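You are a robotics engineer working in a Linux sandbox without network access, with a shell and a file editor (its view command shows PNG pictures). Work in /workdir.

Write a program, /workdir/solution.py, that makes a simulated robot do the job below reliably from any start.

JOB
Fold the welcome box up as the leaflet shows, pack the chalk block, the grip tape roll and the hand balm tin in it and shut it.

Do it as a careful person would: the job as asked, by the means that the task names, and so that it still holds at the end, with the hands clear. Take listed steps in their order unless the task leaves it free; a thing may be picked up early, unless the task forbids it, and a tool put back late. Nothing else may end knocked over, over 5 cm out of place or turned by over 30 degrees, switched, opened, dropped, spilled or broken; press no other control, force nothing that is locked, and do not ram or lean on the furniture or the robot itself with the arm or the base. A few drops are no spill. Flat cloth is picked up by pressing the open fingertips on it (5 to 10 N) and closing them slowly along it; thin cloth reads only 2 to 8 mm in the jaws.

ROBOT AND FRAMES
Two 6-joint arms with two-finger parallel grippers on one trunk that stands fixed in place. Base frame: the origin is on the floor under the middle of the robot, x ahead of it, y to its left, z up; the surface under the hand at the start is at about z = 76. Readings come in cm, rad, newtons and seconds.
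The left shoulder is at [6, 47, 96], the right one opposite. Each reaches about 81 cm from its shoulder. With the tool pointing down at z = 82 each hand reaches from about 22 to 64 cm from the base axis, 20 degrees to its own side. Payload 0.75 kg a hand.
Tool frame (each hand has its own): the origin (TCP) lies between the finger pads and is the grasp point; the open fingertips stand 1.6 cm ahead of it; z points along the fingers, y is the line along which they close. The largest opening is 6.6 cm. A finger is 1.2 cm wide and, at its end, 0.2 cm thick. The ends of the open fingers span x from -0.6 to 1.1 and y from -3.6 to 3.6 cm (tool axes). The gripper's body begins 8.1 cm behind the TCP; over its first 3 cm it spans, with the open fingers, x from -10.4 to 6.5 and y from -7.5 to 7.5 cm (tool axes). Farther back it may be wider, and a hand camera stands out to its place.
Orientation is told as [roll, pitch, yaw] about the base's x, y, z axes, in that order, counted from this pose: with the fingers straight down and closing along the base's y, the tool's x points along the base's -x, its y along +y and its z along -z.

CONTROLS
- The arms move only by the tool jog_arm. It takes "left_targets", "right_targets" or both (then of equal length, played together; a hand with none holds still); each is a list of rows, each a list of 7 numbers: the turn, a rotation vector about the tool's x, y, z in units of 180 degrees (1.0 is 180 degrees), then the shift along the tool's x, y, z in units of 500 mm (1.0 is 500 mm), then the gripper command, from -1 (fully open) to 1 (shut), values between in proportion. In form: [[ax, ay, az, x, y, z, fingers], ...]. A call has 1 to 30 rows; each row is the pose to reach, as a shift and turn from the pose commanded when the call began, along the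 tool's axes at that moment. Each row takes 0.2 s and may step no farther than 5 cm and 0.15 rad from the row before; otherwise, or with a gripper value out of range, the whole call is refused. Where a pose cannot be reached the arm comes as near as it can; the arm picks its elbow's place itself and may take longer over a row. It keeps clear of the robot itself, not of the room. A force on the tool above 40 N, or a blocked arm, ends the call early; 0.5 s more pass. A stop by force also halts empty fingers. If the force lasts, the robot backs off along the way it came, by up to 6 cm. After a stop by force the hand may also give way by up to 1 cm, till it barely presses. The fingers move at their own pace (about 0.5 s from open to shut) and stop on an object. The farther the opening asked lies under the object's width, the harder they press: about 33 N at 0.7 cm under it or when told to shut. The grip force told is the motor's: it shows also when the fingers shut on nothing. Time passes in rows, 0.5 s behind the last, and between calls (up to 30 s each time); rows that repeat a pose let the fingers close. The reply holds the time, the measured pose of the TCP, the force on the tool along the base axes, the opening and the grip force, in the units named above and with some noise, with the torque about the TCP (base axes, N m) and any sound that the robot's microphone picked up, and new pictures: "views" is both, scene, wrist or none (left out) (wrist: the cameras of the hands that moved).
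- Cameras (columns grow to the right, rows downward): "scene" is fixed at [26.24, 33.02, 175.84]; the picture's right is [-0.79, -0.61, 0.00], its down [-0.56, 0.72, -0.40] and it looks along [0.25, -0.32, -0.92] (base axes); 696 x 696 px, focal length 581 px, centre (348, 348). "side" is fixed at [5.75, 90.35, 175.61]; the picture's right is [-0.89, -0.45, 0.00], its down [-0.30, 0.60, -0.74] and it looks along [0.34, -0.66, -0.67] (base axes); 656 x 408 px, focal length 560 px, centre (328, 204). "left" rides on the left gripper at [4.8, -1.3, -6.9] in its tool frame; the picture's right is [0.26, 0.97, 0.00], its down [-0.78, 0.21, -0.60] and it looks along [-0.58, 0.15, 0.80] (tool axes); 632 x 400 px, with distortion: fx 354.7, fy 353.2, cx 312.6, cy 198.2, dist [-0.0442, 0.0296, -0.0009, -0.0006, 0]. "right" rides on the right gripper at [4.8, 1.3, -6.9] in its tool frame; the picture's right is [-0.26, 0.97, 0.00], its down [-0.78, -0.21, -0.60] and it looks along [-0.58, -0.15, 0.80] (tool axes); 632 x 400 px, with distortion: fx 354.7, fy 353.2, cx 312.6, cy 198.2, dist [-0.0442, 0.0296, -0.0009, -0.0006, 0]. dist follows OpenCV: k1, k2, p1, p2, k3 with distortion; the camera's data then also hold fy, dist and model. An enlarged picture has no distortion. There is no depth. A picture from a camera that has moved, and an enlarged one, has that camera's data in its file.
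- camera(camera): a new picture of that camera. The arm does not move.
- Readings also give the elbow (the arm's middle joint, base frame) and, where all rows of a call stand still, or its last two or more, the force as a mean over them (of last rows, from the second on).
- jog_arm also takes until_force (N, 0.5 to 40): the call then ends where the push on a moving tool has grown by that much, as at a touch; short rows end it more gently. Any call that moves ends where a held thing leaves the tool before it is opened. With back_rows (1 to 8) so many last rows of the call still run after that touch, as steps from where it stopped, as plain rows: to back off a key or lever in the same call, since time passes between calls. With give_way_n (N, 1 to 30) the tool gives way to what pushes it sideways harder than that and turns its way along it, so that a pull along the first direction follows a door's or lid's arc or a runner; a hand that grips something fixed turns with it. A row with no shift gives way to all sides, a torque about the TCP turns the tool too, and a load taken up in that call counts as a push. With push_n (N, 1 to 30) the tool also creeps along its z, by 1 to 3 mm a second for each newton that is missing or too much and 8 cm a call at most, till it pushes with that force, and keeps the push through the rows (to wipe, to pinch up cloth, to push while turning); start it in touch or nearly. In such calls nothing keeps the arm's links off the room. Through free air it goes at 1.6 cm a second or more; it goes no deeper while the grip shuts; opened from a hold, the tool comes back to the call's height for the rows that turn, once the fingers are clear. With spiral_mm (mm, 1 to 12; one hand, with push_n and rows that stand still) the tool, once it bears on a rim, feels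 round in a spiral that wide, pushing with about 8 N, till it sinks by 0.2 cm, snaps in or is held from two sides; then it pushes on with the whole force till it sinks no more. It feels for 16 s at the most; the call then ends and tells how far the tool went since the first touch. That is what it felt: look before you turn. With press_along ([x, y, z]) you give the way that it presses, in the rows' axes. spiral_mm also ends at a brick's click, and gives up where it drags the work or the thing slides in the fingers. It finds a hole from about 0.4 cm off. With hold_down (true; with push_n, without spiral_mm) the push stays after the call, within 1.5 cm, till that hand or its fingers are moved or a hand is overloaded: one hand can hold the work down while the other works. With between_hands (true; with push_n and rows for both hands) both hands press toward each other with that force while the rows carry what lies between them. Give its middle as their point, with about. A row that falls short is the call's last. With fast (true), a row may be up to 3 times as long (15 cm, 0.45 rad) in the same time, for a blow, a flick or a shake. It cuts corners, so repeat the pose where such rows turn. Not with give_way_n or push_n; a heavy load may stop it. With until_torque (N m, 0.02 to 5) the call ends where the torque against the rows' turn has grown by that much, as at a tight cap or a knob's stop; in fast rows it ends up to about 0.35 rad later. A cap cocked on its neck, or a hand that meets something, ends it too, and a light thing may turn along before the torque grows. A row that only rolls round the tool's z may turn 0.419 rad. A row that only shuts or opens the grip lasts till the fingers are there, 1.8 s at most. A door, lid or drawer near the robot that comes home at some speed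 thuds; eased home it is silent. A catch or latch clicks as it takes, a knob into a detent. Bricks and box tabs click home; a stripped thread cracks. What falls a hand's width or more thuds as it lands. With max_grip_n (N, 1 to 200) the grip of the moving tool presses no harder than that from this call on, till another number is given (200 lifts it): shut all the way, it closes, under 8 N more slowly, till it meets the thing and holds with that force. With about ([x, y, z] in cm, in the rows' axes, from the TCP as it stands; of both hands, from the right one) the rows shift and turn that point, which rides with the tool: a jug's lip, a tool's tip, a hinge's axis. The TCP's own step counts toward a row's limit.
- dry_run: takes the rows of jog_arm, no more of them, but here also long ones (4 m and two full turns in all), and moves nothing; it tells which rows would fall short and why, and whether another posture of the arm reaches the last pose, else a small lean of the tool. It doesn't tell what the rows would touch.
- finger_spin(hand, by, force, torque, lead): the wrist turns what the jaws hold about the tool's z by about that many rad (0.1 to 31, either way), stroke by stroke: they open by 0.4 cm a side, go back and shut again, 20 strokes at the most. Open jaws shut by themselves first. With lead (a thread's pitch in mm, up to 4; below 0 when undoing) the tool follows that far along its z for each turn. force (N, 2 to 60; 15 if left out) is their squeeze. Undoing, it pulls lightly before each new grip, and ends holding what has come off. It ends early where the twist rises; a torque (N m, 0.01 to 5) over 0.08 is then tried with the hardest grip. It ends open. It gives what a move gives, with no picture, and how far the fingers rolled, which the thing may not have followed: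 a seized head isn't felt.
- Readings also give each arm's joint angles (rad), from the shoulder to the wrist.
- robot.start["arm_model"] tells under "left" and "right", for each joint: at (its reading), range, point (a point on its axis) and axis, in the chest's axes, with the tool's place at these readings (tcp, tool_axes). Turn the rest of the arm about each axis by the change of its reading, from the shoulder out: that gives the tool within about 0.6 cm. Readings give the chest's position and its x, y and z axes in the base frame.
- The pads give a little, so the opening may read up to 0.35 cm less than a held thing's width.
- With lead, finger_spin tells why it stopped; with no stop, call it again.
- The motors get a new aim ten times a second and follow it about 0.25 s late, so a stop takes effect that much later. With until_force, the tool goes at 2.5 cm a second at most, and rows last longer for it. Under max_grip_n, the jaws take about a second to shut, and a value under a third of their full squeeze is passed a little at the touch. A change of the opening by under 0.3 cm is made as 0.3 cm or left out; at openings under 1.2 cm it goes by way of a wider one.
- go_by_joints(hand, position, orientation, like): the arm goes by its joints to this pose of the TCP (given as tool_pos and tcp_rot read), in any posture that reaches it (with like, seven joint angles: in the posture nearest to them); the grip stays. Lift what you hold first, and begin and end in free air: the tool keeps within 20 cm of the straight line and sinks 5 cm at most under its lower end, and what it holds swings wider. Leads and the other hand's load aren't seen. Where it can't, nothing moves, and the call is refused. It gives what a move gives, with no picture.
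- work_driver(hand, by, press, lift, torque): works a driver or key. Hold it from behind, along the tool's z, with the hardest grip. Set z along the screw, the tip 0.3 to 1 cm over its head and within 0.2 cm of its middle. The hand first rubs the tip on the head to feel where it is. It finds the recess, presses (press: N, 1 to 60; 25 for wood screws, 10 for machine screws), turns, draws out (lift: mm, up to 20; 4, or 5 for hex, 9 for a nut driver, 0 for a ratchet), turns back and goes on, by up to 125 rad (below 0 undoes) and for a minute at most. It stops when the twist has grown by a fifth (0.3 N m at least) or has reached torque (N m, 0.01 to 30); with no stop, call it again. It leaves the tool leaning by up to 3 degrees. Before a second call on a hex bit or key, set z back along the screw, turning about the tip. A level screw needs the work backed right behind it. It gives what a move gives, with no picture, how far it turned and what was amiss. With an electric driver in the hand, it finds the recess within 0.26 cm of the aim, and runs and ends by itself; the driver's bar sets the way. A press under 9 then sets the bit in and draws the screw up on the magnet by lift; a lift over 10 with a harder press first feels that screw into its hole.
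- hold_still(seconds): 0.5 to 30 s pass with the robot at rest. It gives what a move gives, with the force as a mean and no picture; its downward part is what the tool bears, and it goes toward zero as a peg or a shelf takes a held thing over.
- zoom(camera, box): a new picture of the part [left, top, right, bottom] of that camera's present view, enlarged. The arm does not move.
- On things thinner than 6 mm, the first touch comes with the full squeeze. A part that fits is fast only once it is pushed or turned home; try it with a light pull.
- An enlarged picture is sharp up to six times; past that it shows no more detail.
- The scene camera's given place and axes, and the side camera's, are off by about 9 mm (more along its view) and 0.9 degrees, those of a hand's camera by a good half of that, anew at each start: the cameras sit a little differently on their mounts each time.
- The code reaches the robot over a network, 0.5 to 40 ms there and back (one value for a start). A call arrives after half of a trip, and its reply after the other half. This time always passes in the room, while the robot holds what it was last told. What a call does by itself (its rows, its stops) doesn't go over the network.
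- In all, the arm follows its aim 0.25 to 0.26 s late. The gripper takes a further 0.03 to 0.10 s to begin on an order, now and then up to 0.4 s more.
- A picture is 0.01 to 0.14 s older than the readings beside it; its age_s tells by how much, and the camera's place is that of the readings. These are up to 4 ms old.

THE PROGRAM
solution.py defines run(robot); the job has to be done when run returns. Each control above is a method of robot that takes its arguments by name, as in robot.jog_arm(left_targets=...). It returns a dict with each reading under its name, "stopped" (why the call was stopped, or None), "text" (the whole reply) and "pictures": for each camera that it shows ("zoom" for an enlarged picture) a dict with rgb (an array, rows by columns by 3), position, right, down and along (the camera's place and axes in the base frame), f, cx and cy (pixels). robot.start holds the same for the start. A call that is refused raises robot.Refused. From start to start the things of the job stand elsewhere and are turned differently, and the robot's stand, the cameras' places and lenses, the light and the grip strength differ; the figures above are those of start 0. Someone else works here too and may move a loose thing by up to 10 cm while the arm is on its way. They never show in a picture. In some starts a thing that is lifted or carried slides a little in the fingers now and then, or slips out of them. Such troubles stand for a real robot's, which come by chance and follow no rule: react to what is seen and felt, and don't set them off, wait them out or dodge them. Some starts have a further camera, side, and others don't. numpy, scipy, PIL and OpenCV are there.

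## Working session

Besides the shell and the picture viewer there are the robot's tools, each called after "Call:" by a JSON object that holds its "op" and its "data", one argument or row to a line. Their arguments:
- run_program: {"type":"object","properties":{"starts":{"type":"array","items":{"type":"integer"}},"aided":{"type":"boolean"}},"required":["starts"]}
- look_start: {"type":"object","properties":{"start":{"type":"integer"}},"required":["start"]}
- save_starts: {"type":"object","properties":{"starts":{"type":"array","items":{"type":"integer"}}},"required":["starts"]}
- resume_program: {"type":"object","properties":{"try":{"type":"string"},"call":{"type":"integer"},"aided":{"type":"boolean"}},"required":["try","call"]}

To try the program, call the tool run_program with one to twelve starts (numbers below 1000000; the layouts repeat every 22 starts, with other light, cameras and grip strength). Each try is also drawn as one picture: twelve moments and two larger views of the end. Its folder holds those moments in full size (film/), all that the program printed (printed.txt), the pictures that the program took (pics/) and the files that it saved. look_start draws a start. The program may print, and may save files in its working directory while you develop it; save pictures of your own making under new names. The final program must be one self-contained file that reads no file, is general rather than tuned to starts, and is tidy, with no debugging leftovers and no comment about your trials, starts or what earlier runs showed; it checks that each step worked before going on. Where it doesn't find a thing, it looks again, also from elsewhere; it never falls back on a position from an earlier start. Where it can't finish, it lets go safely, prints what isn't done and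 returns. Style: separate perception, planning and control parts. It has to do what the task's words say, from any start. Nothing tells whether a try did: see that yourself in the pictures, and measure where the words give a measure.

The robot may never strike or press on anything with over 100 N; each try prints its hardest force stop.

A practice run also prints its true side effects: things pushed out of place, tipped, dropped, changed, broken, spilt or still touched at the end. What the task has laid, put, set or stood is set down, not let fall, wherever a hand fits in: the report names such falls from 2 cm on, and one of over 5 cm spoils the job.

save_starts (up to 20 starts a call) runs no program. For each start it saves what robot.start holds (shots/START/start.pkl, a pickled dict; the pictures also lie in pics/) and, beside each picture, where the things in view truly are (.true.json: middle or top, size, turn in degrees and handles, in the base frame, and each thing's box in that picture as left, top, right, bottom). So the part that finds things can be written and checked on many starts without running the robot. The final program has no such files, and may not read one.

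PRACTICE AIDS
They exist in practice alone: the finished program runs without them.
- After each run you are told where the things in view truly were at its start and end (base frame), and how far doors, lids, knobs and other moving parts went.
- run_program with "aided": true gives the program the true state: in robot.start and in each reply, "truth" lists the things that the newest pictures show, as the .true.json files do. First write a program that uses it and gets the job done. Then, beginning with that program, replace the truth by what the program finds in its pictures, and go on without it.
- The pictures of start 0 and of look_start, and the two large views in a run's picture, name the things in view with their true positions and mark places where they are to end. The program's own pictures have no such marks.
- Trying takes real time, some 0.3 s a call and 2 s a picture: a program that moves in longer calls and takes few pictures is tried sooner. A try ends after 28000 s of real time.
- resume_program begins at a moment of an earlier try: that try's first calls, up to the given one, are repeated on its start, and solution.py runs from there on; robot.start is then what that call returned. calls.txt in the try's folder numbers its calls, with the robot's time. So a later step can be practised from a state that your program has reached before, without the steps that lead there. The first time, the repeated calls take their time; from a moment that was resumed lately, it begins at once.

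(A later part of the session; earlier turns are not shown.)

```bash
cd /workdir && cat e_job.py
```

```text
# ----------------------------------------------------------------------------------------------
# Control: looking
# ----------------------------------------------------------------------------------------------

class Lookout:
    """Takes the cameras to where they are needed, and keeps what is known of the box and the goods."""

    VIEWS = {'left': ((0, 10, 0), (-90, 5, 30), (90, 5, -30), (0, -15, 0), (-90, 5, -30), (90, 5, 30), (0, 30, 0)),
             'right': ((0, -15, 0), (-90, 5, 45), (90, 5, -45), (-45, -15, 30), (45, -15, -30), (0, -35, 0))}

    def __init__(self, robot):
        self.robot = robot
        self.left, self.right = Hand(robot, 'left'), Hand(robot, 'right')
        self.tracker = Tracker({'left': self.left.model, 'right': self.right.model}, Box(45, 20, 0))
        self.clutter, self.goods = None, {}

    @property
    def box(self):
        return self.tracker.box

    @property
    def clear_height(self):
        return max(self.box.height + 3, TABLE + 9)

    def view(self, camera, reply=None):
        return self.tracker.view_of(camera, self.robot.camera(camera=camera)['pictures'][camera], reply)

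    def overview(self):
        self.left.park()
        self.right.park()
        return self.view('scene')

    def view_by(self, hand, pose):
        (self.right if hand is self.left else self.left).park()
        hand.travel(pose, self.clear_height, wait=1)
        return self.view(hand.name, hand.reply)

    def survey(self):
        """Finds the flat blank, and what else is on the table."""
        for _ in range(3):
            view = self.overview()
            self.tracker.expect(TableMap(view, view.given).find(self.box, np.arange(-180, 180, 4.0)))
            if self.tracker.observe(view):
                break
        self.clutter = TableMap(view, self.tracker.pose_of(view)).clutter(self.box)

    def calibrate(self, hand, target):
        """Looks at the box from many sides, which shows how far the hand truly is from where it is read."""
        seen = 0
        for twist, lean, roll in self.VIEWS[hand.name]:
            pose = view_from(hand.model, self.box.at(*target), twist, 24, lean, roll, self.box.height + 3)
            seen += bool(pose) and self.tracker.observe(self.view_by(hand, pose))
        if seen < 2:
            raise Trouble('the %s hand does not make out the box' % hand.name)

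    def inspect(self, target, *names):
        """Looks at a point of the box, from ever other places, until the box and these creases are made out."""
        hand, seen = self.left, False
        local = (target - self.box.origin) @ self.box.axes
        for twist in (0, -80, 80, None, 0, -40, 40, -120):
            if twist is None:
                seen = seen or self.relocate()
                continue
            pose = view_from(hand.model, self.box.at(*local), twist, 26, 10, lowest=self.box.height + 3)
            if pose and self.tracker.observe(self.view_by(hand, pose)):
                seen = True
                if all(self.tracker.doubt(name) < 2 for name in names):
                    return
        if not seen:
            raise Trouble('the box is not made out')

    def relocate(self):
        """Seeks the box all round where it should be; tells whether it is found."""
        self.tracker.expect(self.box, 7.0, stirred=2.0)
        return self.tracker.observe(self.overview())

    def sight(self, view, name, near, spread):
        """Seeks a good in a picture and notes where it is. Unless it stays near where it was, it may lie on the
        board or on the table."""
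        finder = GoodsFinder(view, self.tracker.pose_of(view))
        good = finder.find(name, near, spread)
        if good and name in self.goods and (over_box(self.box, good) or norm(good.place - near) > 2.5):
            level = TABLE + (CARD if over_box(self.box, good) else BOARD / 2 * (near[2] > TABLE))
            good = finder.find(name, np.append(near[:2], level), spread)
        if good:
            self.goods[name] = good
        return good

    def seek(self, *names):
        """Finds goods where they were last, or else anywhere that an arm reaches: from above, then with each hand."""
        overview = self.overview()
        for name in names:
            near = self.goods[name].place if name in self.goods else np.array([42.0, -5.0, TABLE + BOARD])
            spots = ((self.right, *near[:2]), (self.left, *self.box.origin[:2]), (self.right, 36, -8), (self.right, 52, -12),
                     (self.left, 36, 8), (self.left, 52, 12))
            poses = [(hand, view_from(hand.model, np.array([max(x, 36), y, TABLE]), 0, 32, lowest=self.box.height + 3))
                     for hand, x, y in spots]
            views = itertools.chain([overview], (self.view_by(hand, pose) for hand, pose in poses if pose))
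            if not any(self.sight(view, name, near, 28) for view in views):
                raise Trouble('the %s is not found' % name)


# ----------------------------------------------------------------------------------------------
# Control: the job
# ----------------------------------------------------------------------------------------------

SIDES = 'left side', 'right side'
LOCKED = {'front': 89.5, 'top': 88, 'inner': 92, 'left side': 89.3, 'right side': 89.3, 'left front ear': 90, 'right front ear': 90}


class Job(Lookout):

    def tow(self, name, x, y, yaw):
        """Takes the box by a side wall, which that also stands up, and slides it to about this place."""
        hand = self.left
        route = [self.box] + slide_route(self.clutter, self.box, self.box.moved(x, y, yaw), hand.model.shoulder)
        setting, held = easiest(hand.model, [towing(route, name, facing) for facing in (1, -1)], lambda plan: plan[1])
        hand.travel(setting[0], self.box.height + 2)
        hand.follow(setting[1:], pace=1.5)
        hand.follow(held[:1], wait=3, max_grip_n=20)
        hand.follow(held[1:], pace=1.5)
        hand.let_go(3.0, 5)
        self.tracker.expect(route[-1], 1.5, stirred=2.0)
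        self.inspect(self.box.at(0, 3))

    def keep_at(self, x, y, yaw, slack):
        """Tows the box to this place unless it is within so many cm of it."""
        for _ in range(2):
            if norm(self.box.origin[:2] - (x, y)) + abs(wrap(self.box.yaw - yaw)) / 4 <= slack:
                return
            self.tow(max(SIDES, key=lambda name: min(self.box.angles[name], 65)), x, y, yaw)
            slack += 4

    def stroke(self, setting, stroke, pinching=False, dwell=0):
        """Sets a tip down, bends a flap, and comes back as far as the flap springs back."""
        hand, steps = self.left, list(stroke.values())
        hand.travel(setting[0], self.box.height + 2)
        if pinching:
            whole = (hand.follow(setting[1:], pace=0.4, wait=1) and hand.grip(0, wait=5, max_grip_n=8)
                     and hand.follow([step.using(0) for step in steps]))
        else:
            whole = (hand.follow(setting[1:2], pace=1.5) and hand.follow(setting[2:] + steps[:1], pace=0.5, wait=2, max_grip_n=8)
                     and hand.follow([step for angle, step in stroke.items() if angle < 100] or steps[:1], pace=0.5)
                     and hand.follow([step for angle, step in stroke.items() if angle >= 100] or steps[-1:], pace=0.5, wait=1,
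                                     max_grip_n=20))
        self.note('bent to %.0f' % max(stroke))
        if whole:
            if dwell:
                self.robot.hold_still(seconds=dwell)
            back = [step.using(force=step.force / 3) for angle, step in stroke.items() if angle > 0.55 * max(stroke) - 12]
            hand.follow(back[::-2])
        hand.let_go(min(hand.gap + 0.8, OPEN))

    def stances(self, name):
        return [Jaws(self.box, name, facing, lean) for lean in (0, -12, 12, -24, 24) for facing in (1, -1)]

    def easiest_stance(self, stances):
        return easiest(self.left.model, stances, lambda jaws: sweep(jaws, SHAPES[jaws.name], 26, 138)[1].values())

    def fold_flap(self, name, least, top, dwell=8, place=None):
        """Bends a flap as far as the top angle, again and again, until it rests at the least angle or more."""
        for _ in range(10):
            if self.box.angles[name] >= least:
                return
            if place:
                self.keep_at(*place)
            rest, jaws = self.box.angles[name], self.easiest_stance(self.stances(name))
            if rest < 8:
                overhang = max(4.75 * cosd(self.box.angles['top']), 0) if name == 'front' else 0.0
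                self.stroke(*pinch(jaws, SHAPES[name], max(rest, 0), overhang), pinching=True)
            else:
                self.stroke(*sweep(jaws, SHAPES[name], rest, top), dwell=dwell)
            self.tracker.expect(self.box, 1.0, [((name,), 0, 110)] + [(('top',), 55, 105)] * (name == 'front'), 1.0)
            self.inspect(jaws.pivot - 3 * jaws.out, name)
        if self.box.angles[name] < least - 4:
            raise Trouble('the %s does not stay up' % name)

    def fold_ear(self, name, least, top, dwell=0):
        for _ in range(4):
            if self.box.angles[name] >= least:
                return
            plans = [ear_sweep(self.box, name, facing, self.box.angles[name], top) for facing in (1, -1)]
            self.stroke(*easiest(self.left.model, plans), dwell=dwell)
            self.tracker.expect(self.box, 1.0, [((name,), 0, 110)], 2.0)
            self.inspect(self.box.crease(name)[0], name)
        if self.box.angles[name] < least - 4:
            raise Trouble('the %s does not stay in' % name)

    def find_blank(self):
        self.survey()
        self.tracker.lock({'inner': 0})
        self.calibrate(self.left, (0, 3))

    def fold_sides(self):
        """One side is raised where the blank lies; it is the handle by which the blank comes to a free place."""
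        if max(self.box.angles[name] for name in SIDES) < 45:
            self.fold_flap(self.easiest_stance(self.stances(SIDES[0]) + self.stances(SIDES[1])).name, 45, 146)
        self.keep_at(42, 30, 0, 3)
        for name in SIDES:
            self.fold_flap(name, 80, 146, place=(41, 30, 0, 8))

    def fold_ears(self):
        for name in ('left front ear', 'left back ear', 'right front ear', 'right back ear'):
            self.keep_at(41, 30, 0, 8)
            self.fold_ear(name, 65, 145)

    def fold_front(self):
        """The crease below the wall's top is bent while the card still lies flat, where the table backs it."""
        if self.box.angles['front'] < 8:
            self.fold_flap('top', 76, 172, place=(40, 34, 0, 10))
        self.fold_flap('front', 42, 92, place=(40, 37, 0, 11))

    def roll_over(self):
        for name in SIDES:
            self.tow(name, 40, 22, 5)
        self.calibrate(self.right, (0, 0))
        for _ in range(3):
            self.left.clicks = 0
            self.press_inner_wall()
            for along in (4.5, -4.5):
                if 0 < self.left.clicks < 2:
                    self.seat_tabs(Jaws(self.box, 'front', 1, 0, along), True)
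            if self.left.clicks:
                self.tracker.lock(LOCKED)
                self.tracker.expect(self.box, 1.0, stirred=2.0)
                return self.inspect(self.box.at(0, 0))
            self.tracker.lock({})
            self.tracker.expect(self.box, 1.5, [(('front',), 35, 92), (('top',), 60, 100), (('inner',), 0, 95)], 3.0)
            self.inspect(self.box.at(0, -5), 'front')
            self.keep_at(40, 22, 5, 2.5)
        raise Trouble('the tabs do not click home')

    def press_inner_wall(self):
        """The left hand holds the front wall up, the right presses the inner wall over the ears, the left takes it home."""
        left, right, box = self.left, self.right, self.box
        jaws = Jaws(box, 'front', 1, 20, -2.3)
        (setting, holding), (around, squeeze) = holding_up(jaws, box.angles['front']), squeezing(box, jaws)
        pressing = easiest(right.model, [pressing_over(box, tilt, lean) for tilt in range(10, 50, 5) for lean in (25, 32)])
        left.park()
        right.travel(pressing[0].withdrawn(9, 0), TABLE + 18)
        left.travel(setting[0], box.height + 2)
        left.follow(setting[1:2], pace=1.5)
        left.follow(setting[2:] + holding[:1], pace=0.5, wait=2, max_grip_n=8)
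        left.follow(holding, pace=0.5, wait=1); self.note('held')
        right.follow(pressing, pace=0.3, wait=1); self.note('pressing')
        left.let_go(OPEN, 5)
        left.travel(around[0], TABLE + 7)
        left.follow(around[1:] + squeeze[:2], pace=0.4, wait=1, max_grip_n=200); self.note('on it')
        right.follow([pressing[-1].withdrawn(12)], pace=1.5)
        for step in squeeze[2:]:
            left.follow([step], pace=0.3, wait=1)
        self.note('down')
        self.seat_tabs(jaws)

    def seat_tabs(self, jaws, anew=False):
        """Squeezes the double wall at its foot and rocks it, so that the tabs drop into their slots."""
        hand = self.left
        if anew:
            around = jaws.middle(-0.3, 0.3, 90, 3.5)
            hand.travel(around.withdrawn(6), TABLE + 7)
            hand.follow([around])
        hand.grip(0, wait=6, max_grip_n=200)
        for roll in (6, 0, 6, 0):
            hand.follow([jaws.middle(0.2 - hand.gap / 2, 0.25 + hand.gap / 2 * sind(roll), 90 - roll, 0)], pace=0.3, wait=2)
        self.note('squeezed %.2f' % hand.gap)
        hand.grip(1.6)
        hand.let_go(3.0)

    def fold_lid_flaps(self):
        self.fold_flap('right wing', 86, 150, place=(42, 26, -3, 4))
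        self.fold_flap('left wing', 86, 150, place=(45, 26, -8, 4))
        self.fold_flap('flap', 50, 112, 0, (44, 25, -5, 6))

    def raise_back(self):
        """The right hand holds the box down while the left lifts the lid by its flap."""
        left, right = self.left, self.right
        for _ in range(3):
            if self.box.angles['back'] < 15:
                self.keep_at(43, 26, -5, 5)
                for name in ('left back ear', 'right back ear'):
                    self.fold_ear(name, 83, 150, 8)
            self.keep_at(41, 20, -12, 2)
            box = self.box
            pin = easiest(right.model, [pinning(box, tilt, lean) for tilt in range(25, 55, 5) for lean in (10, 20, 30)])
            setting, lift, crease = easiest(left.model, [lifting(box, facing, lean) for lean in (25, 15) for facing in (-1, 1)])
            left.travel(setting[0], box.height + 4)
            right.travel(pin[0].withdrawn(9, 0), TABLE + 18)
            right.follow(pin[:1], pace=1.5)
            right.follow(pin[1:], wait=2)
            left.follow(setting[1:])
            left.follow(lift[:1], wait=4, max_grip_n=20)
            if left.follow(lift, wait=1):
                self.note('raised')
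                self.robot.hold_still(seconds=8)
                left.follow(crease[:9], wait=5); self.note('creased')
                left.follow(crease[9:], wait=1)
            left.let_go(3.0)
            right.follow([pin[0], pin[0].withdrawn(9)], pace=1.5)
            self.tracker.expect(box.bent({'back': 46, 'lid': 25}), 0.7, [(('back',), 0, 70), (('lid',), 0, 60)], 2.0)
            self.inspect(box.at(0, 5, 4), 'back', 'lid')
            if self.box.angles['back'] > 35 and self.box.angles['back'] + self.box.angles['lid'] > 60:
                return
        raise Trouble('the back wall does not stay up')

    def others(self, name):
        return [good for good in self.goods.values() if good.name != name]

    def carry(self, hand, name, tilts, place, facing, height):
        """Looks at a good from close by, takes it and sets it down at a place. Tells whether it was set down."""
        was = self.goods[name]
        way = easiest(hand.model, grasps(hand.model, was, self.others(name), self.box, tilts),
                      lambda way: carrying(was.place, place, facing, height, *way), 0.15)
        good = self.sight(self.view_by(hand, carrying(was.place, place, facing, height, *way)[0]), name, was.place, 12)
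        if good is None or norm(good.place - was.place) > 2.5:
            return False
        turned, opening = wrap(4 * (good.yaw - was.yaw)) / 4 * (name == CHALK), way[2]
        _, held, above, laid = carrying(good.place, place, facing, height, way[0] + turned, *way[1:])
        hand.follow([held.withdrawn(5, opening), held.using(opening)], wait=1)
        width = 4.0 if name == CHALK else 4.5
        if hand.lag[2] < 0.8 and hand.grip(0, wait=6, max_grip_n=15) and hand.gap > width - 0.4:
            self.note('taken', hand.name)
            self.goods[name] = Good(name, *(good.place + place) / 2)
            if hand.travel(above, above.tip[2]) and hand.gap > 2.0 and hand.follow([laid], pace=0.8, wait=1):
                hand.settle(laid)
                self.note('laid', hand.name)
                self.goods[name], opening = Good(name, *place, facing + 90 * (hand.gap > 4.4)), hand.gap + 1.0
                hand.grip(opening)
                hand.let_go(opening, 7)
                return True
        hand.let_go(opening, 7)
        return False

    def pack(self, name):
        """The left hand packs a good; what lies beyond its reach the right hand brings nearer first."""
        left, right = self.left, self.right
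        for _ in range(8):
            good, others = self.goods[name], self.others(name)
            if packed(self.box, good):
                return
            if max(ease(left.model, [gripping(good.place, *way[:2]).withdrawn(back) for back in (0, 8)])
                   for way in grasps(left.model, good, others, self.box, (10, 25))) < 0.12:
                spot = handover_place(self.clutter, self.box, others + [good], (left.model.shoulder, right.model.shoulder))
                if self.carry(right, name, (10, 20, 30, 40), spot, atan2d(*(spot - left.model.shoulder)[1::-1]) + 90, 4.6):
                    continue
            else:
                slot = slot_for(self.box, name, [other for other in others if over_box(self.box, other)])
                if self.carry(left, name, (10, 18, 25), slot, self.box.yaw, 5.6):
                    self.tracker.expect(self.box, 0.5, stirred=1.0)
                    self.inspect(self.box.at(0, 1))
                    if self.sight(self.view('left', left.reply), name, slot, 9):
                        continue
            self.seek(name)
        raise Trouble('the %s is not in the box' % name)

    def pack_all(self):
        self.seek(*Good.SHAPES)
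        for name in Good.SHAPES:
            self.pack(name)

    def shut(self):
        for _ in range(4):
            self.keep_at(41, 20, -12, 6)
            box = self.box
            self.lower_lid()
            self.tracker.expect(box.bent({'back': 87.5, 'lid': 92.5}), 0.8, [(('back',), 40, 90), (('lid',), 20, 97)], 2.0)
            self.inspect(box.at(0, 0, 4), 'lid')
            if self.box.angles['back'] + self.box.angles['lid'] > 175:
                return
        raise Trouble('the lid does not stay shut')

    def lower_lid(self):
        """The left hand brings the lid down against the right, which then tucks the flap in and presses the lid home."""
        left, right, box = self.left, self.right, self.box
        setting, stroke = easiest(left.model, [cupping(box, facing, lean) for lean in (0, 15, -15, 30, -30) for facing in (-1, 1)])
        stop, tuck, guide, press = easiest(right.model, [tucking(box, tilt) for tilt in (40, 45, 50, 55)], enough=0.2)
        left.travel(setting[0], box.height + 3)
        right.travel(stop[0].withdrawn(6), TABLE + 18)
        right.follow(stop, wait=1)
        left.follow(setting[1:], pace=1.5)
        left.follow(stroke[:3], pace=0.6, wait=1); self.note('lid 62')
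        away = stop[0].shifted(-2.5 * box.axes[:, 1])
        right.follow([stop[0], away, away.shifted((tuck[0].tip - away.tip) * UP), tuck[0]], pace=1.5)
        right.follow(tuck[1:], pace=0.4, wait=1); self.note('flap in', 'right')
        for guiding, lowering in zip(guide, stroke[3:]):
            right.follow([guiding], pace=0.4, wait=1)
            left.follow([lowering], pace=0.4, wait=1); self.note('lowered', 'right')
        right.follow([guide[-1].shifted(-1.2 * box.axes[:, 1]), guide[-1].withdrawn(4)], pace=0.6)
        left.follow(stroke[-1:], pace=0.4, wait=2); self.note('off', 'right')
        if left.lag[2] < 0.5:
            right.follow(press, pace=0.6, wait=1)
            right.settle(press[-1]); self.note('pressed', 'right')
            self.robot.hold_still(seconds=8)
        else:
            right.follow(stop[:1])
            left.follow(stroke[2::-1])
        left.let_go(OPEN, 12)
        right.follow([right.meant.shifted(3 * UP), press[0].withdrawn(8)])

    def recover(self):
        """Lets go of everything and finds out afresh how the box lies."""
        for hand in (self.left, self.right):
            if not hand.parked and hand.aim:
                hand.let_go(min(hand.gap + 1.5, OPEN))
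        self.tracker.expect(self.box, 1.5, stirred=4.0)
        self.inspect(self.box.at(0, 0))

    def attempt(self, stage):
        """Does a stage of the job, beginning it again after trouble; returns what kept it from being done, if anything."""
        trouble = None
        for _ in range(3):
            try:
                if trouble and self.clutter is not None:
                    self.recover()
                return stage()
            except (Trouble, self.robot.Refused) as new:
                trouble = new
                self.note('TROUBLE %s' % new)
        return trouble

    def withdraw(self):
        for hand in (self.left, self.right):
            with contextlib.suppress(Trouble, self.robot.Refused):
                if not hand.parked and hand.aim and hand.squeeze > 3:
                    hand.let_go(OPEN)
                hand.park()

    def note(self, what, camera='left'):
        pass


def run(robot):
    job = Job(robot)
    stages = [('finding the blank', job.find_blank), ('folding up the sides', job.fold_sides),
              ('folding in the ears', job.fold_ears), ('folding up the front wall', job.fold_front),
              ('rolling the inner wall over', job.roll_over), ("creasing the lid's wings and flap", job.fold_lid_flaps),
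              ('folding up the back wall', job.raise_back), ('packing the goods', job.pack_all), ('shutting the box', job.shut)]
    while stages:
        trouble = job.attempt(stages[0][1])
        if trouble:
            print('Stopped, as %s. Not done: %s.' % (trouble, '; '.join(what for what, _ in stages)))
            break
        stages.pop(0)
    job.withdraw()
```

```bash
cd /workdir && cat c_plan.py
```

```text
# ----------------------------------------------------------------------------------------------
# Planning
# ----------------------------------------------------------------------------------------------

class Step:
    """A pose of the fingertips, with the opening asked for and the force that they are to push with."""

    def __init__(self, tip, axes, opening=None, force=(0.0, 0.0, 0.0)):
        self.tip, self.axes, self.opening, self.force = np.array(tip, float), axes, opening, np.array(force, float)

    def shifted(self, shift, opening=None):
        return Step(self.tip + shift, self.axes, self.opening if opening is None else opening)

    def withdrawn(self, distance, opening=None):
        return self.shifted(-distance * self.axes[:, 2], opening)

    def using(self, opening=None, force=None):
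        return Step(self.tip, self.axes, self.opening if opening is None else opening,
                    self.force if force is None else force)


def ease(model, steps):
    """How far the arm stays from its limits (rad) along the steps; below 0 where it can't follow them."""
    least, q = np.inf, None
    for step in steps:
        q = model.joints(step.tip, step.axes, q)
        least = min(least, model.margin(q))
        if least < 0:
            break
    return least


def steps_in(plan):
    if isinstance(plan, Step):
        return [plan]
    return [step for part in (plan.values() if isinstance(plan, dict) else plan) for step in steps_in(part)]


def easiest(model, choices, steps_of=steps_in, enough=0.3):
    """The first of the choices whose steps leave the arm enough room, or else the one that leaves the most."""
    merits = [min(ease(model, steps_of(choice)), enough) for choice in choices]
    if max(merits, default=-1) < 0:
        raise Trouble('the %s arm cannot reach' % model.hand)
    return choices[int(np.argmax(merits))]


def view_from(model, target, twist, distance, lean=0.0, roll=0.0, lowest=TABLE + 9):
    """A pose from which the hand's camera sees the target past its fingers; twist 0 looks away from the shoulder."""
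    outward = unit((target - model.shoulder) * [1, 1, 0])
    axes = about(UP, atan2d(outward[1], outward[0]) + twist) @ about([1, 0, 0], roll) @ about([0, 1, 0], lean) @ DOWN
    sight = axes @ model.mount[1] @ unit([0.0, -0.15, 1.0])
    tip = target - distance * sight + axes @ (TIP - model.mount[0])
    if tip[0] < 26:
        return None
    tip = np.maximum(tip, [30, -np.inf, max(lowest, TABLE + 9)])
    for _ in range(40):
        if ease(model, [Step(tip, axes)]) > 0.1:
            return Step(tip, axes, OPEN)
        tip = tip - unit((tip - model.shoulder) * [1, 1, 0])
    return None


def slide_route(clutter, box, goal, shoulder):
    """Places of the box on a way to about the goal, on which it keeps off the clutter as well as it can."""
    def apart(point):
        return np.square(TableMap.PLACES - point[:2]).sum(2)

    yaws = box.yaw + wrap(goal.yaw - box.yaw) * np.clip(np.linspace(-0.2, 1.1, 16), 0, 1)
    costs, too_far = [1e4 * apart(box.origin)], 20 * np.maximum(np.sqrt(apart(shoulder)) - 53, 0) ** 2
    for yaw in yaws:
        shape = cv2.blur(TableMap.stamp(box.moved(0, 0, yaw)).astype('f4'), (7, 7))
        reached = costs[-1]
        for axis in (0, 1):
            reached = np.min([np.roll(reached, step, axis) + 0.5 * step ** 2 for step in range(-8, 9)], 0)
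        costs.append(reached + too_far + 0.5 * cv2.filter2D(clutter, -1, shape, borderType=cv2.BORDER_REPLICATE))
    route, pull = [goal], 40.0
    for cost, yaw in zip(costs[::-1], yaws[::-1]):
        cell = np.unravel_index((cost + pull * apart(route[-1].origin)).argmin(), cost.shape)
        route.append(box.moved(*TableMap.PLACES[cell], yaw))
        pull = 0.5 / TableMap.CELL ** 2
    return route[:0:-1]


class Jaws:
    """Poses of jaws that close across a crease; the hand faces either way along it and may lean that way."""

    def __init__(self, box, name, facing, lean=0.0, along=0.0):
        pivot, self.axis, self.out = box.crease(name)
        self.pivot, self.rise = pivot + along * self.axis, np.cross(self.axis, self.out)
        self.name, self.facing, self.lean = name, facing, lean

    def towards(self, angle):
        """The way that the flap points when it is bent by this angle."""
        return self.out * cosd(angle) + self.rise * sind(angle)

    def middle(self, out, up, angle, opening, force=(0, 0, 0)):
        """The jaws, parallel to a flap at this angle, with the middle between the tips here."""
        tip = self.pivot + out * self.out + up * self.rise + 0.57 * abs(sind(self.lean)) * self.towards(angle)
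        axes = axes_from(-self.towards(angle), self.facing * self.axis) @ about([0, 1, 0], self.lean)
        return Step(tip, axes, opening, force)

    def inner(self, out, up, angle, gap, opening=None, force=(0, 0, 0)):
        """The same with the inner fingertip here and the outer one a gap away."""
        step = self.middle(out, up, angle, gap if opening is None else opening, force)
        step.tip += gap / 2 * self.towards(angle - 90)
        return step


LEVEL = 90 - atan2d(CARD, OPEN)
STEEPEST, FIRM, LIGHT = 43.0, 15.0, 8.0


class Flap:
    """A flap seen along its crease."""

    def __init__(self, name, width):
        self.name, self.width = name, width

    def point(self, angle, radius=None, outside=0.0):
        """How far out from the crease and up a point of the flap is: its edge, unless a radius is given."""
        along = heading(angle)[:2]
        return (self.width if radius is None else radius) * along + outside * np.array([along[1], -along[0]])


SHAPES = {name: Flap(name, width) for name, width in (
    ('left side', 4.31), ('right side', 4.31), ('left wing', 3.51), ('right wing', 3.51), ('flap', 3.46), ('top', 4.75),
    ('front', 4.46), ('lid', 13.33))}


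def pinch(jaws, flap, start, overhang=0.0, top=57.0):
    """The jaws squeeze a flat flap between its edge and the card behind the crease, and roll over the inner tip.
    Returns the steps down to the card, and the steps of the stroke by the flap's angle."""
    out, deep = flap.point(start)
    behind, low = OPEN - 0.15 - out - overhang, CARD / 2
    push, inner, stroke = -FIRM * (UP + 0.25 * jaws.out), -behind - 0.45, {}
    for angle in np.arange(start, top + 1, 3.0):
        out, up = flap.point(angle) + (behind, 0)
        gap = math.sqrt(out ** 2 + up ** 2 - deep ** 2)
        roll = atan2d(up, out) - atan2d(deep, gap)
        stroke[angle] = jaws.inner(inner - 0.01 * (angle - start), low + 0.2 * sind(roll), LEVEL + 0.3 + roll, gap, force=push)
    return [jaws.inner(inner + 0.8, low + 1.5, LEVEL - 1.5, OPEN), jaws.inner(inner + 0.7, low + 0.2, LEVEL - 1.5, OPEN),
            jaws.inner(inner, low + 0.17, LEVEL - 1.5, OPEN), jaws.inner(inner, low, LEVEL - 0.5, OPEN, force=push / 2),
            jaws.inner(inner, low, LEVEL, OPEN, force=push)], stroke


def sweep(jaws, flap, start, top):
    """The inner tip stays on the card behind the crease while the outer finger bends a raised flap on.
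    Returns the steps down to the card, and the steps of the stroke by the flap's angle."""
    def face(angle, radius=None):
        return flap.point(angle, radius, CARD / 2) - (0, CARD / 2)

    def rolled(angle, deep):
        """The roll at which the outer tip reaches so far past the flap's edge."""
        out, up = face(angle) + (anchor, 0)
        on_edge = atan2d(up, out) - math.degrees(math.asin(min(deep / math.hypot(out, up), 1)))
        if on_edge + 90 < angle or math.hypot(out, up) < deep:
            return atan2d(up - deep * sind(angle), out - deep * cosd(angle))
        return on_edge

    out, up = face(start)
    deep, stroke = min(0.62 * flap.width, up), {}
    anchor = min(math.sqrt((OPEN - 0.45) ** 2 + deep ** 2 - up ** 2) - out, flap.width + 0.3)
    for angle in np.linspace(start, min(top, 146), math.ceil((min(top, 146) - start) / 4) + 1):
        out, up = face(angle) + (anchor, 0)
        rolling = rolled(angle, deep)
        roll = min(max(rolling, min(angle - 68, rolled(angle, 0.42 * flap.width))), STEEPEST)
        gap = room = out * cosd(roll) + up * sind(roll)
        if roll + 90 < angle:
            gap = (out * sind(angle) - up * cosd(angle)) / sind(angle - roll)
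        if gap < 1.3 or room < 0.25 or (rolling > STEEPEST and angle - roll < 62):
            break
        wedged = np.clip((70 - angle + roll) / 30, 0, 1)
        press = FIRM - 3 * (1 - wedged)
        stroke[angle] = jaws.inner(-anchor, CARD / 2 + 0.2 * sind(roll), 90 + roll, gap, gap - 0.5 * wedged, -press * UP)
        if len(stroke) == 1:
            down = jaws.inner(-anchor, CARD / 2, 90 + roll, OPEN, force=-press * UP)
        reached, outer = angle, gap * heading(roll)[:2] - (anchor, 0)
    if 137 < reached < top - 2:
        radius = min((outer - face(reached, 0)) @ heading(reached)[:2], flap.width - 0.8)
        for angle in np.linspace(reached, top, math.ceil((top - reached) / 3) + 1)[1:]:
            share = min((angle - reached) / 15, 1)
            inner = np.array([-anchor - share * (flap.width + 1.2 - anchor), 0.1 + 0.6 * share])
            across = face(angle, radius) - inner
            stroke[angle] = jaws.inner(inner[0], inner[1] + CARD / 2, 90 + atan2d(across[1], across[0]), norm(across),
                                       force=-min(20 / radius, FIRM) * UP)
    return [down.withdrawn(5.5), down.shifted(0.3 * UP), down], stroke


def holding_up(jaws, start):
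    """The inner tip stays on the base, leaning back out of the inner wall's way, while the outer finger stands the
    front wall up. Returns the steps down to the card, and those of the stroke."""
    def corner(angle):
        return SHAPES['front'].point(angle, None, CARD / 2) - (0, CARD / 2)

    anchor, steps = OPEN - 0.3 - corner(start)[0], []
    for angle, roll in np.linspace((start, 0), (86, 40), 12):
        gap = (corner(angle) + (anchor, 0)) @ heading(roll)[:2]
        steps.append(jaws.inner(-anchor, CARD / 2 + 0.2 * sind(roll), 90 + roll, gap, gap - 0.3 * (roll < 20), -13 * UP))
    down = jaws.inner(-anchor, CARD / 2 + 0.1, 92, OPEN)
    return [down.shifted(5.5 * UP), down.shifted(0.3 * UP), down.using(force=-13 * UP)], steps


def from_the_front(box, tilt, lean):
    """The right hand's axes when it points into the box over the front wall, closing along that wall."""
    return box.axes @ about([1, 0, 0], tilt) @ about([0, 1, 0], -lean) @ about(UP, 90) @ DOWN


def prodding(point, push, axes, force=0.0):
    """The shut fingertips touch a point of a surface, with whichever corner leads in the way of the push."""
    return Step(point - push * (np.abs(push @ axes)[:2] @ (0.58, 0.2)), axes, 0, force * push)


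def rolled_wall(box, angle, front=90):
    """The box with its front wall upright and the inner wall turned so far over."""
    return box.bent({'front': front, 'top': min(angle, 90), 'inner': max(angle - 90, 0)})


def pressing_over(box, tilt, lean):
    """Shut fingertips press the inner wall down near its edge: level, which lets the ears slip back under it, and
    on over them."""
    axes, steps = from_the_front(box, tilt, lean), []
    for angle, force in ((62, 0), (80, 1), (94, 1.5), (84, 0), (94, 1.5), (84, 0), (94, 1.5), (107, 4)):
        wall = rolled_wall(box, angle, 85)
        steps.append(prodding(wall.on('inner', -5.0, -15.75, 0), wall.placing('inner')[0][:, 2], axes, force))
    return steps


def squeezing(box, jaws):
    """The inner fingertip takes the inner wall on down while the outer finger closes in on the front wall.
    Returns the steps down to the wall, and those of the stroke."""
    steps = []
    for angle, place, clear, force in ((110, 15.35, 0.5, 0), (118, 15.35, 0.3, 2), (127, 15.35, 0.2, 3), (136, 15.35, 0.15, 3),
                                       (145, 15.5, 0.1, 3), (147, 16.2, 0.1, 3)):
        tip = rolled_wall(box, angle, 88).on('inner', 0, -place, 0) - jaws.pivot
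        steps.append(jaws.inner(tip @ jaws.out, tip[2], 90, 0.25 + clear - tip @ jaws.out, force=-force * UP))
    steps.append(jaws.inner(tip @ jaws.out, 0.25, 90, steps[-1].opening))
    return [steps[0].shifted(4 * UP, steps[0].opening + 1), steps[0].shifted(0.5 * UP)], steps


def towing(route, name, facing):
    """The jaws shut on an upright wall and take the box along the route."""
    held = [Jaws(box, name, facing).middle(0, 1.2, 90, 0) for box in route]
    around = Jaws(route[0], name, facing).middle(2.15 * cosd(route[0].angles[name]), 1.4, 90, 5.0)
    return [around.shifted(5 * UP), around], held


def ear_sweep(box, name, facing, start, top):
    """One tip stays on the base beside the side wall while the other finger carries an ear round towards it.
    Returns the steps down to the card, and the steps of the stroke by the ear's angle."""
    pivot, axis, out = box.crease(name)
    hinge = pivot + 1.9 * axis * np.sign(axis[2])
    inward = unit(np.cross(axis, out) * [1, 1, 0])
    anchor, lean, half_width = np.array([-4.2, 2.1]), 6.0, 1.2

    def pose(finger, force):
        way = unit(finger - anchor)
        across, gap = way[0] * out + way[1] * inward, norm(finger - anchor) + 4.1 * sind(lean)
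        closing = across * cosd(lean) + UP * sind(lean)
        tip = (hinge + anchor[0] * out + anchor[1] * inward) * [1, 1, 0] + (TABLE + CARD) * UP + gap / 2 * closing
        return Step(tip, axes_from(across * sind(lean) - UP * cosd(lean), facing * np.cross(UP, across)), gap, force)

    def finger_at(angle, clear):
        along, normal = np.array([cosd(angle), sind(angle)]), np.array([sind(angle), -cosd(angle)])
        for radius in np.arange(3.4, 0.5, -0.05):
            finger = radius * along
            for _ in range(3):
                finger = radius * along + (CARD / 2 + clear + half_width * abs(unit(finger - anchor) @ along)) * normal
            if norm(finger - anchor) < OPEN - 0.45:
                break
        return finger

    down = pose(finger_at(start, 0.6), (0, 0, 0))
    stroke = {angle: pose(finger_at(angle, 0), -LIGHT * UP) for angle in np.linspace(start, top, math.ceil((top - start) / 5) + 1)}
    stroke = {angle: step for angle, step in stroke.items() if step.opening > 1.3}
    return [down.withdrawn(5.5), down.shifted(0.3 * UP), down.using(force=-LIGHT * UP)], stroke


def pinning(box, tilt, lean):
    """Shut fingertips press on the top of the front wall."""
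    point, axes = box.at(5, -6.8, 4.62), from_the_front(box, tilt, lean)
    return [prodding(point + 0.4 * UP, -UP, axes), prodding(point, -UP, axes, 12)]


def lifting(box, facing, lean):
    """The jaws shut on the tuck flap and carry it up and forward: the back wall stands up, then the lid's crease is
    bent. Returns the steps to the flap, those up to the upright wall, and those on to where it is let go."""
    def holding(back, lid, opening=0):
        angle = box.angles['flap'] - 0.14 * max(back + lid - box.angles['back'] - box.angles['lid'], 0)
        jaws = Jaws(box.bent({'back': back, 'lid': lid}), 'flap', facing, facing * lean, -4.0)
        return jaws.middle(*SHAPES['flap'].point(angle, 1.0), angle, opening)

    def path(*corners):
        return [holding(*angles) for a, b in zip(corners, corners[1:]) for angles in np.linspace(a, b, 9)]

    start = box.angles['back'], box.angles['lid']
    around = holding(*start, 2.2)
    return [around.withdrawn(5), around], path(start, (90, 18)), path((90, 18), (42, 65), (48, 32))


def cupping(box, facing, lean):
    """One tip wipes the lid over and down while the other comes to stand behind the back wall.
    Returns the steps to the lid, and those of the stroke."""
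    jaws, gap, behind = Jaws(box, 'back', facing, facing * lean), 6.2, np.array([0.25, 2.95])

    def face(back, lid, radius):
        return 4.31 * heading(back)[:2] + SHAPES['lid'].point(back + lid, radius, CARD / 2)

    back, lid = box.angles['back'], box.angles['lid']
    near = jaws.inner(*face(back, lid, 4.3) + 0.8 * heading(back + lid - 90)[:2], min(back + lid - 30, 48), gap)
    stroke = [jaws.inner(*face(90, 30, 3.9), 50, gap), jaws.inner(*face(90, 46, 4.4), 52, gap, force=-1.5 * UP)]
    for lid, force in ((62, 2.5), (66, 2.9), (71, 3.2), (77, 3.5), (85, 3.5)):
        tip = min((face(90, lid, radius) for radius in np.arange(4, 7, 0.05)), key=lambda at: abs(norm(at - behind) - gap))
        stroke.append(jaws.inner(*tip, atan2d(*((behind - tip) * (1, -1))), gap, force=-force * UP))
    return [near.withdrawn(5), near], stroke


def tucking(box, tilt):
    """Both fingertips stand before the front wall; push the tuck flap in; go down with it behind that wall; and press
    the lid home. Returns the steps of these four."""
    axes = from_the_front(box, tilt, 0)

    def touching(y, z, edge=1, force=(0, 0, 0)):
        return Step(box.at(0, y, z) + 0.58 * edge * axes[:, 0], axes, 4.0, box.axes @ force)

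    return ([touching(-8.5, 3.2), touching(-7.35, 3.2)],
            [touching(y, z, 1, (0, force, 0)) for y, z, force in ((-6.3, 14, 0), (-6.3, 9.5, 0), (-5.9, 8.8, 1.5), (-4.75, 7.9, 4.5))],
            [touching(y, z, 1, (0, 4.5, 0)) for y, z in ((-4.85, 7.0), (-5.0, 6.1), (-5.15, 5.4))],
            [touching(-4.6, z, -1, (0, 0, -force)) for z, force in ((8.5, 0), (6.2, 0), (4.6, 1.5))])


def gripping(place, facing, tilt):
    """The jaws, closing level and tilted to point that way, round a good whose underside is at this place."""
    axes = about(UP, facing) @ about([0, 1, 0], -tilt) @ DOWN
    return Step(place + 0.75 * UP + 0.6 * sind(tilt) * heading(facing), axes, 0)


def carrying(start, place, facing, height, grip_facing, tilt, opening):
    """The steps from which a good is looked at, at which it is taken, to which it is carried, and at which it is laid."""
    held, laid = gripping(start, grip_facing, tilt), gripping(place, facing, tilt)
    return (held.withdrawn(8, opening).shifted(3 * held.axes[:, 0]), held, laid.shifted((TABLE + height - place[2]) * UP),
            laid.using(force=-2 * UP))


def room_at(points, goods, box):
    """How far each point on the table is from the nearest of the goods and from the box's walls."""
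    local = np.abs((points - box.origin[:2]) @ box.axes[:2, :2]) - (8.65, 6.9)
    room = np.where(local.max(-1) < 0, -local.max(-1), np.linalg.norm(np.maximum(local, 0), axis=-1)) - 0.4
    for good in goods:
        room = np.minimum(room, np.linalg.norm(points - good.place[:2], axis=-1) - (2.9 if good.name == CHALK else 2.35))
    return room


def grasps(model, good, others, box, tilts):
    """The ways to take a good, each a facing, a tilt and an opening; those that leave the fingers room come first."""
    boxed = over_box(box, good)
    outward, most = (box.yaw, 45) if boxed else (atan2d(*(good.place - model.shoulder)[1::-1]), 135)
    if good.name == CHALK:
        sides = sorted(((wrap(good.yaw + 90 * k - outward), 4.0 + k % 2) for k in range(4)),
                       key=lambda side: abs(side[0]) + 30 * side[1])
    else:
        sides = [(twist, 4.7) for twist in (0, 30, -30, 60, -60, 90, -90)]
    ways = []
    for facing, width in [(outward + twist, width) for twist, width in sides if abs(twist) <= most]:
        opening = min(width + (1.4 if boxed else 2.5), OPEN)
        fingers = good.place[:2] + np.outer((-1, 1), heading(facing + 90)[:2]) * (opening / 2 + 0.5)
        ways += [(min(room_at(fingers, others, box).min(), 1.0), (facing, tilt, opening)) for tilt in tilts]
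    return [way for room, way in ways if room > max(ways)[0] - 0.3]


def over_box(box, good):
    return bool((np.abs((good.place - box.origin) @ box.axes)[:2] < (8.65, 7.16)).all())


def packed(box, good):
    """Whether a good lies so far inside the box that the lid's wings and flap pass it."""
    return bool((np.abs((good.corners - box.at(0, 0.7)) @ box.axes)[:, :2].max(0) < (7.6, 5.6)).all())


def slot_for(box, name, others):
    """The place on the box's floor nearest to the good's own at which it keeps clear of the others."""
    own = {CHALK: (0.0, 2.9), ROLL: (4.6, -1.3), TIN: (-4.6, -1.3)}[name]
    spots = np.array([(x, y) for x in np.linspace(-4.6, 4.6, 47) for y in np.arange(-1.3, 3.2, 0.2) if y < 1.2 or abs(x) < 1.3])
    places = np.array([box.at(x, y, CARD) for x, y in spots])
    cost = np.linalg.norm(spots - own, axis=1)
    for good in others:
        outline = cv2.convexHull(good.corners[:, :2].astype('f4'))
        cost += [20 * max(3.15 + cv2.pointPolygonTest(outline, place[:2].tolist(), True), 0) ** 2 for place in places]
    return places[cost.argmin()]


def handover_place(clutter, box, taken, shoulders):
    """A bare spot of the table, away from the box and from these goods, that both arms reach."""
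    places = TableMap.PLACES
    far = np.max([np.linalg.norm(places - shoulder[:2], axis=2) for shoulder in shoulders], 0)
    behind = (places - box.origin[:2]) @ box.axes[:2, 1] > -7
    cost = (far + 40 * cv2.filter2D(clutter, -1, ring(0, 5)) + 5 * np.maximum(6.5 - room_at(places, taken, box), 0)
            + 5 * np.maximum(33 - places[..., 0], 0) + 50 * behind)
    return np.append(places[np.unravel_index(cost.argmin(), cost.shape)], TABLE)
```

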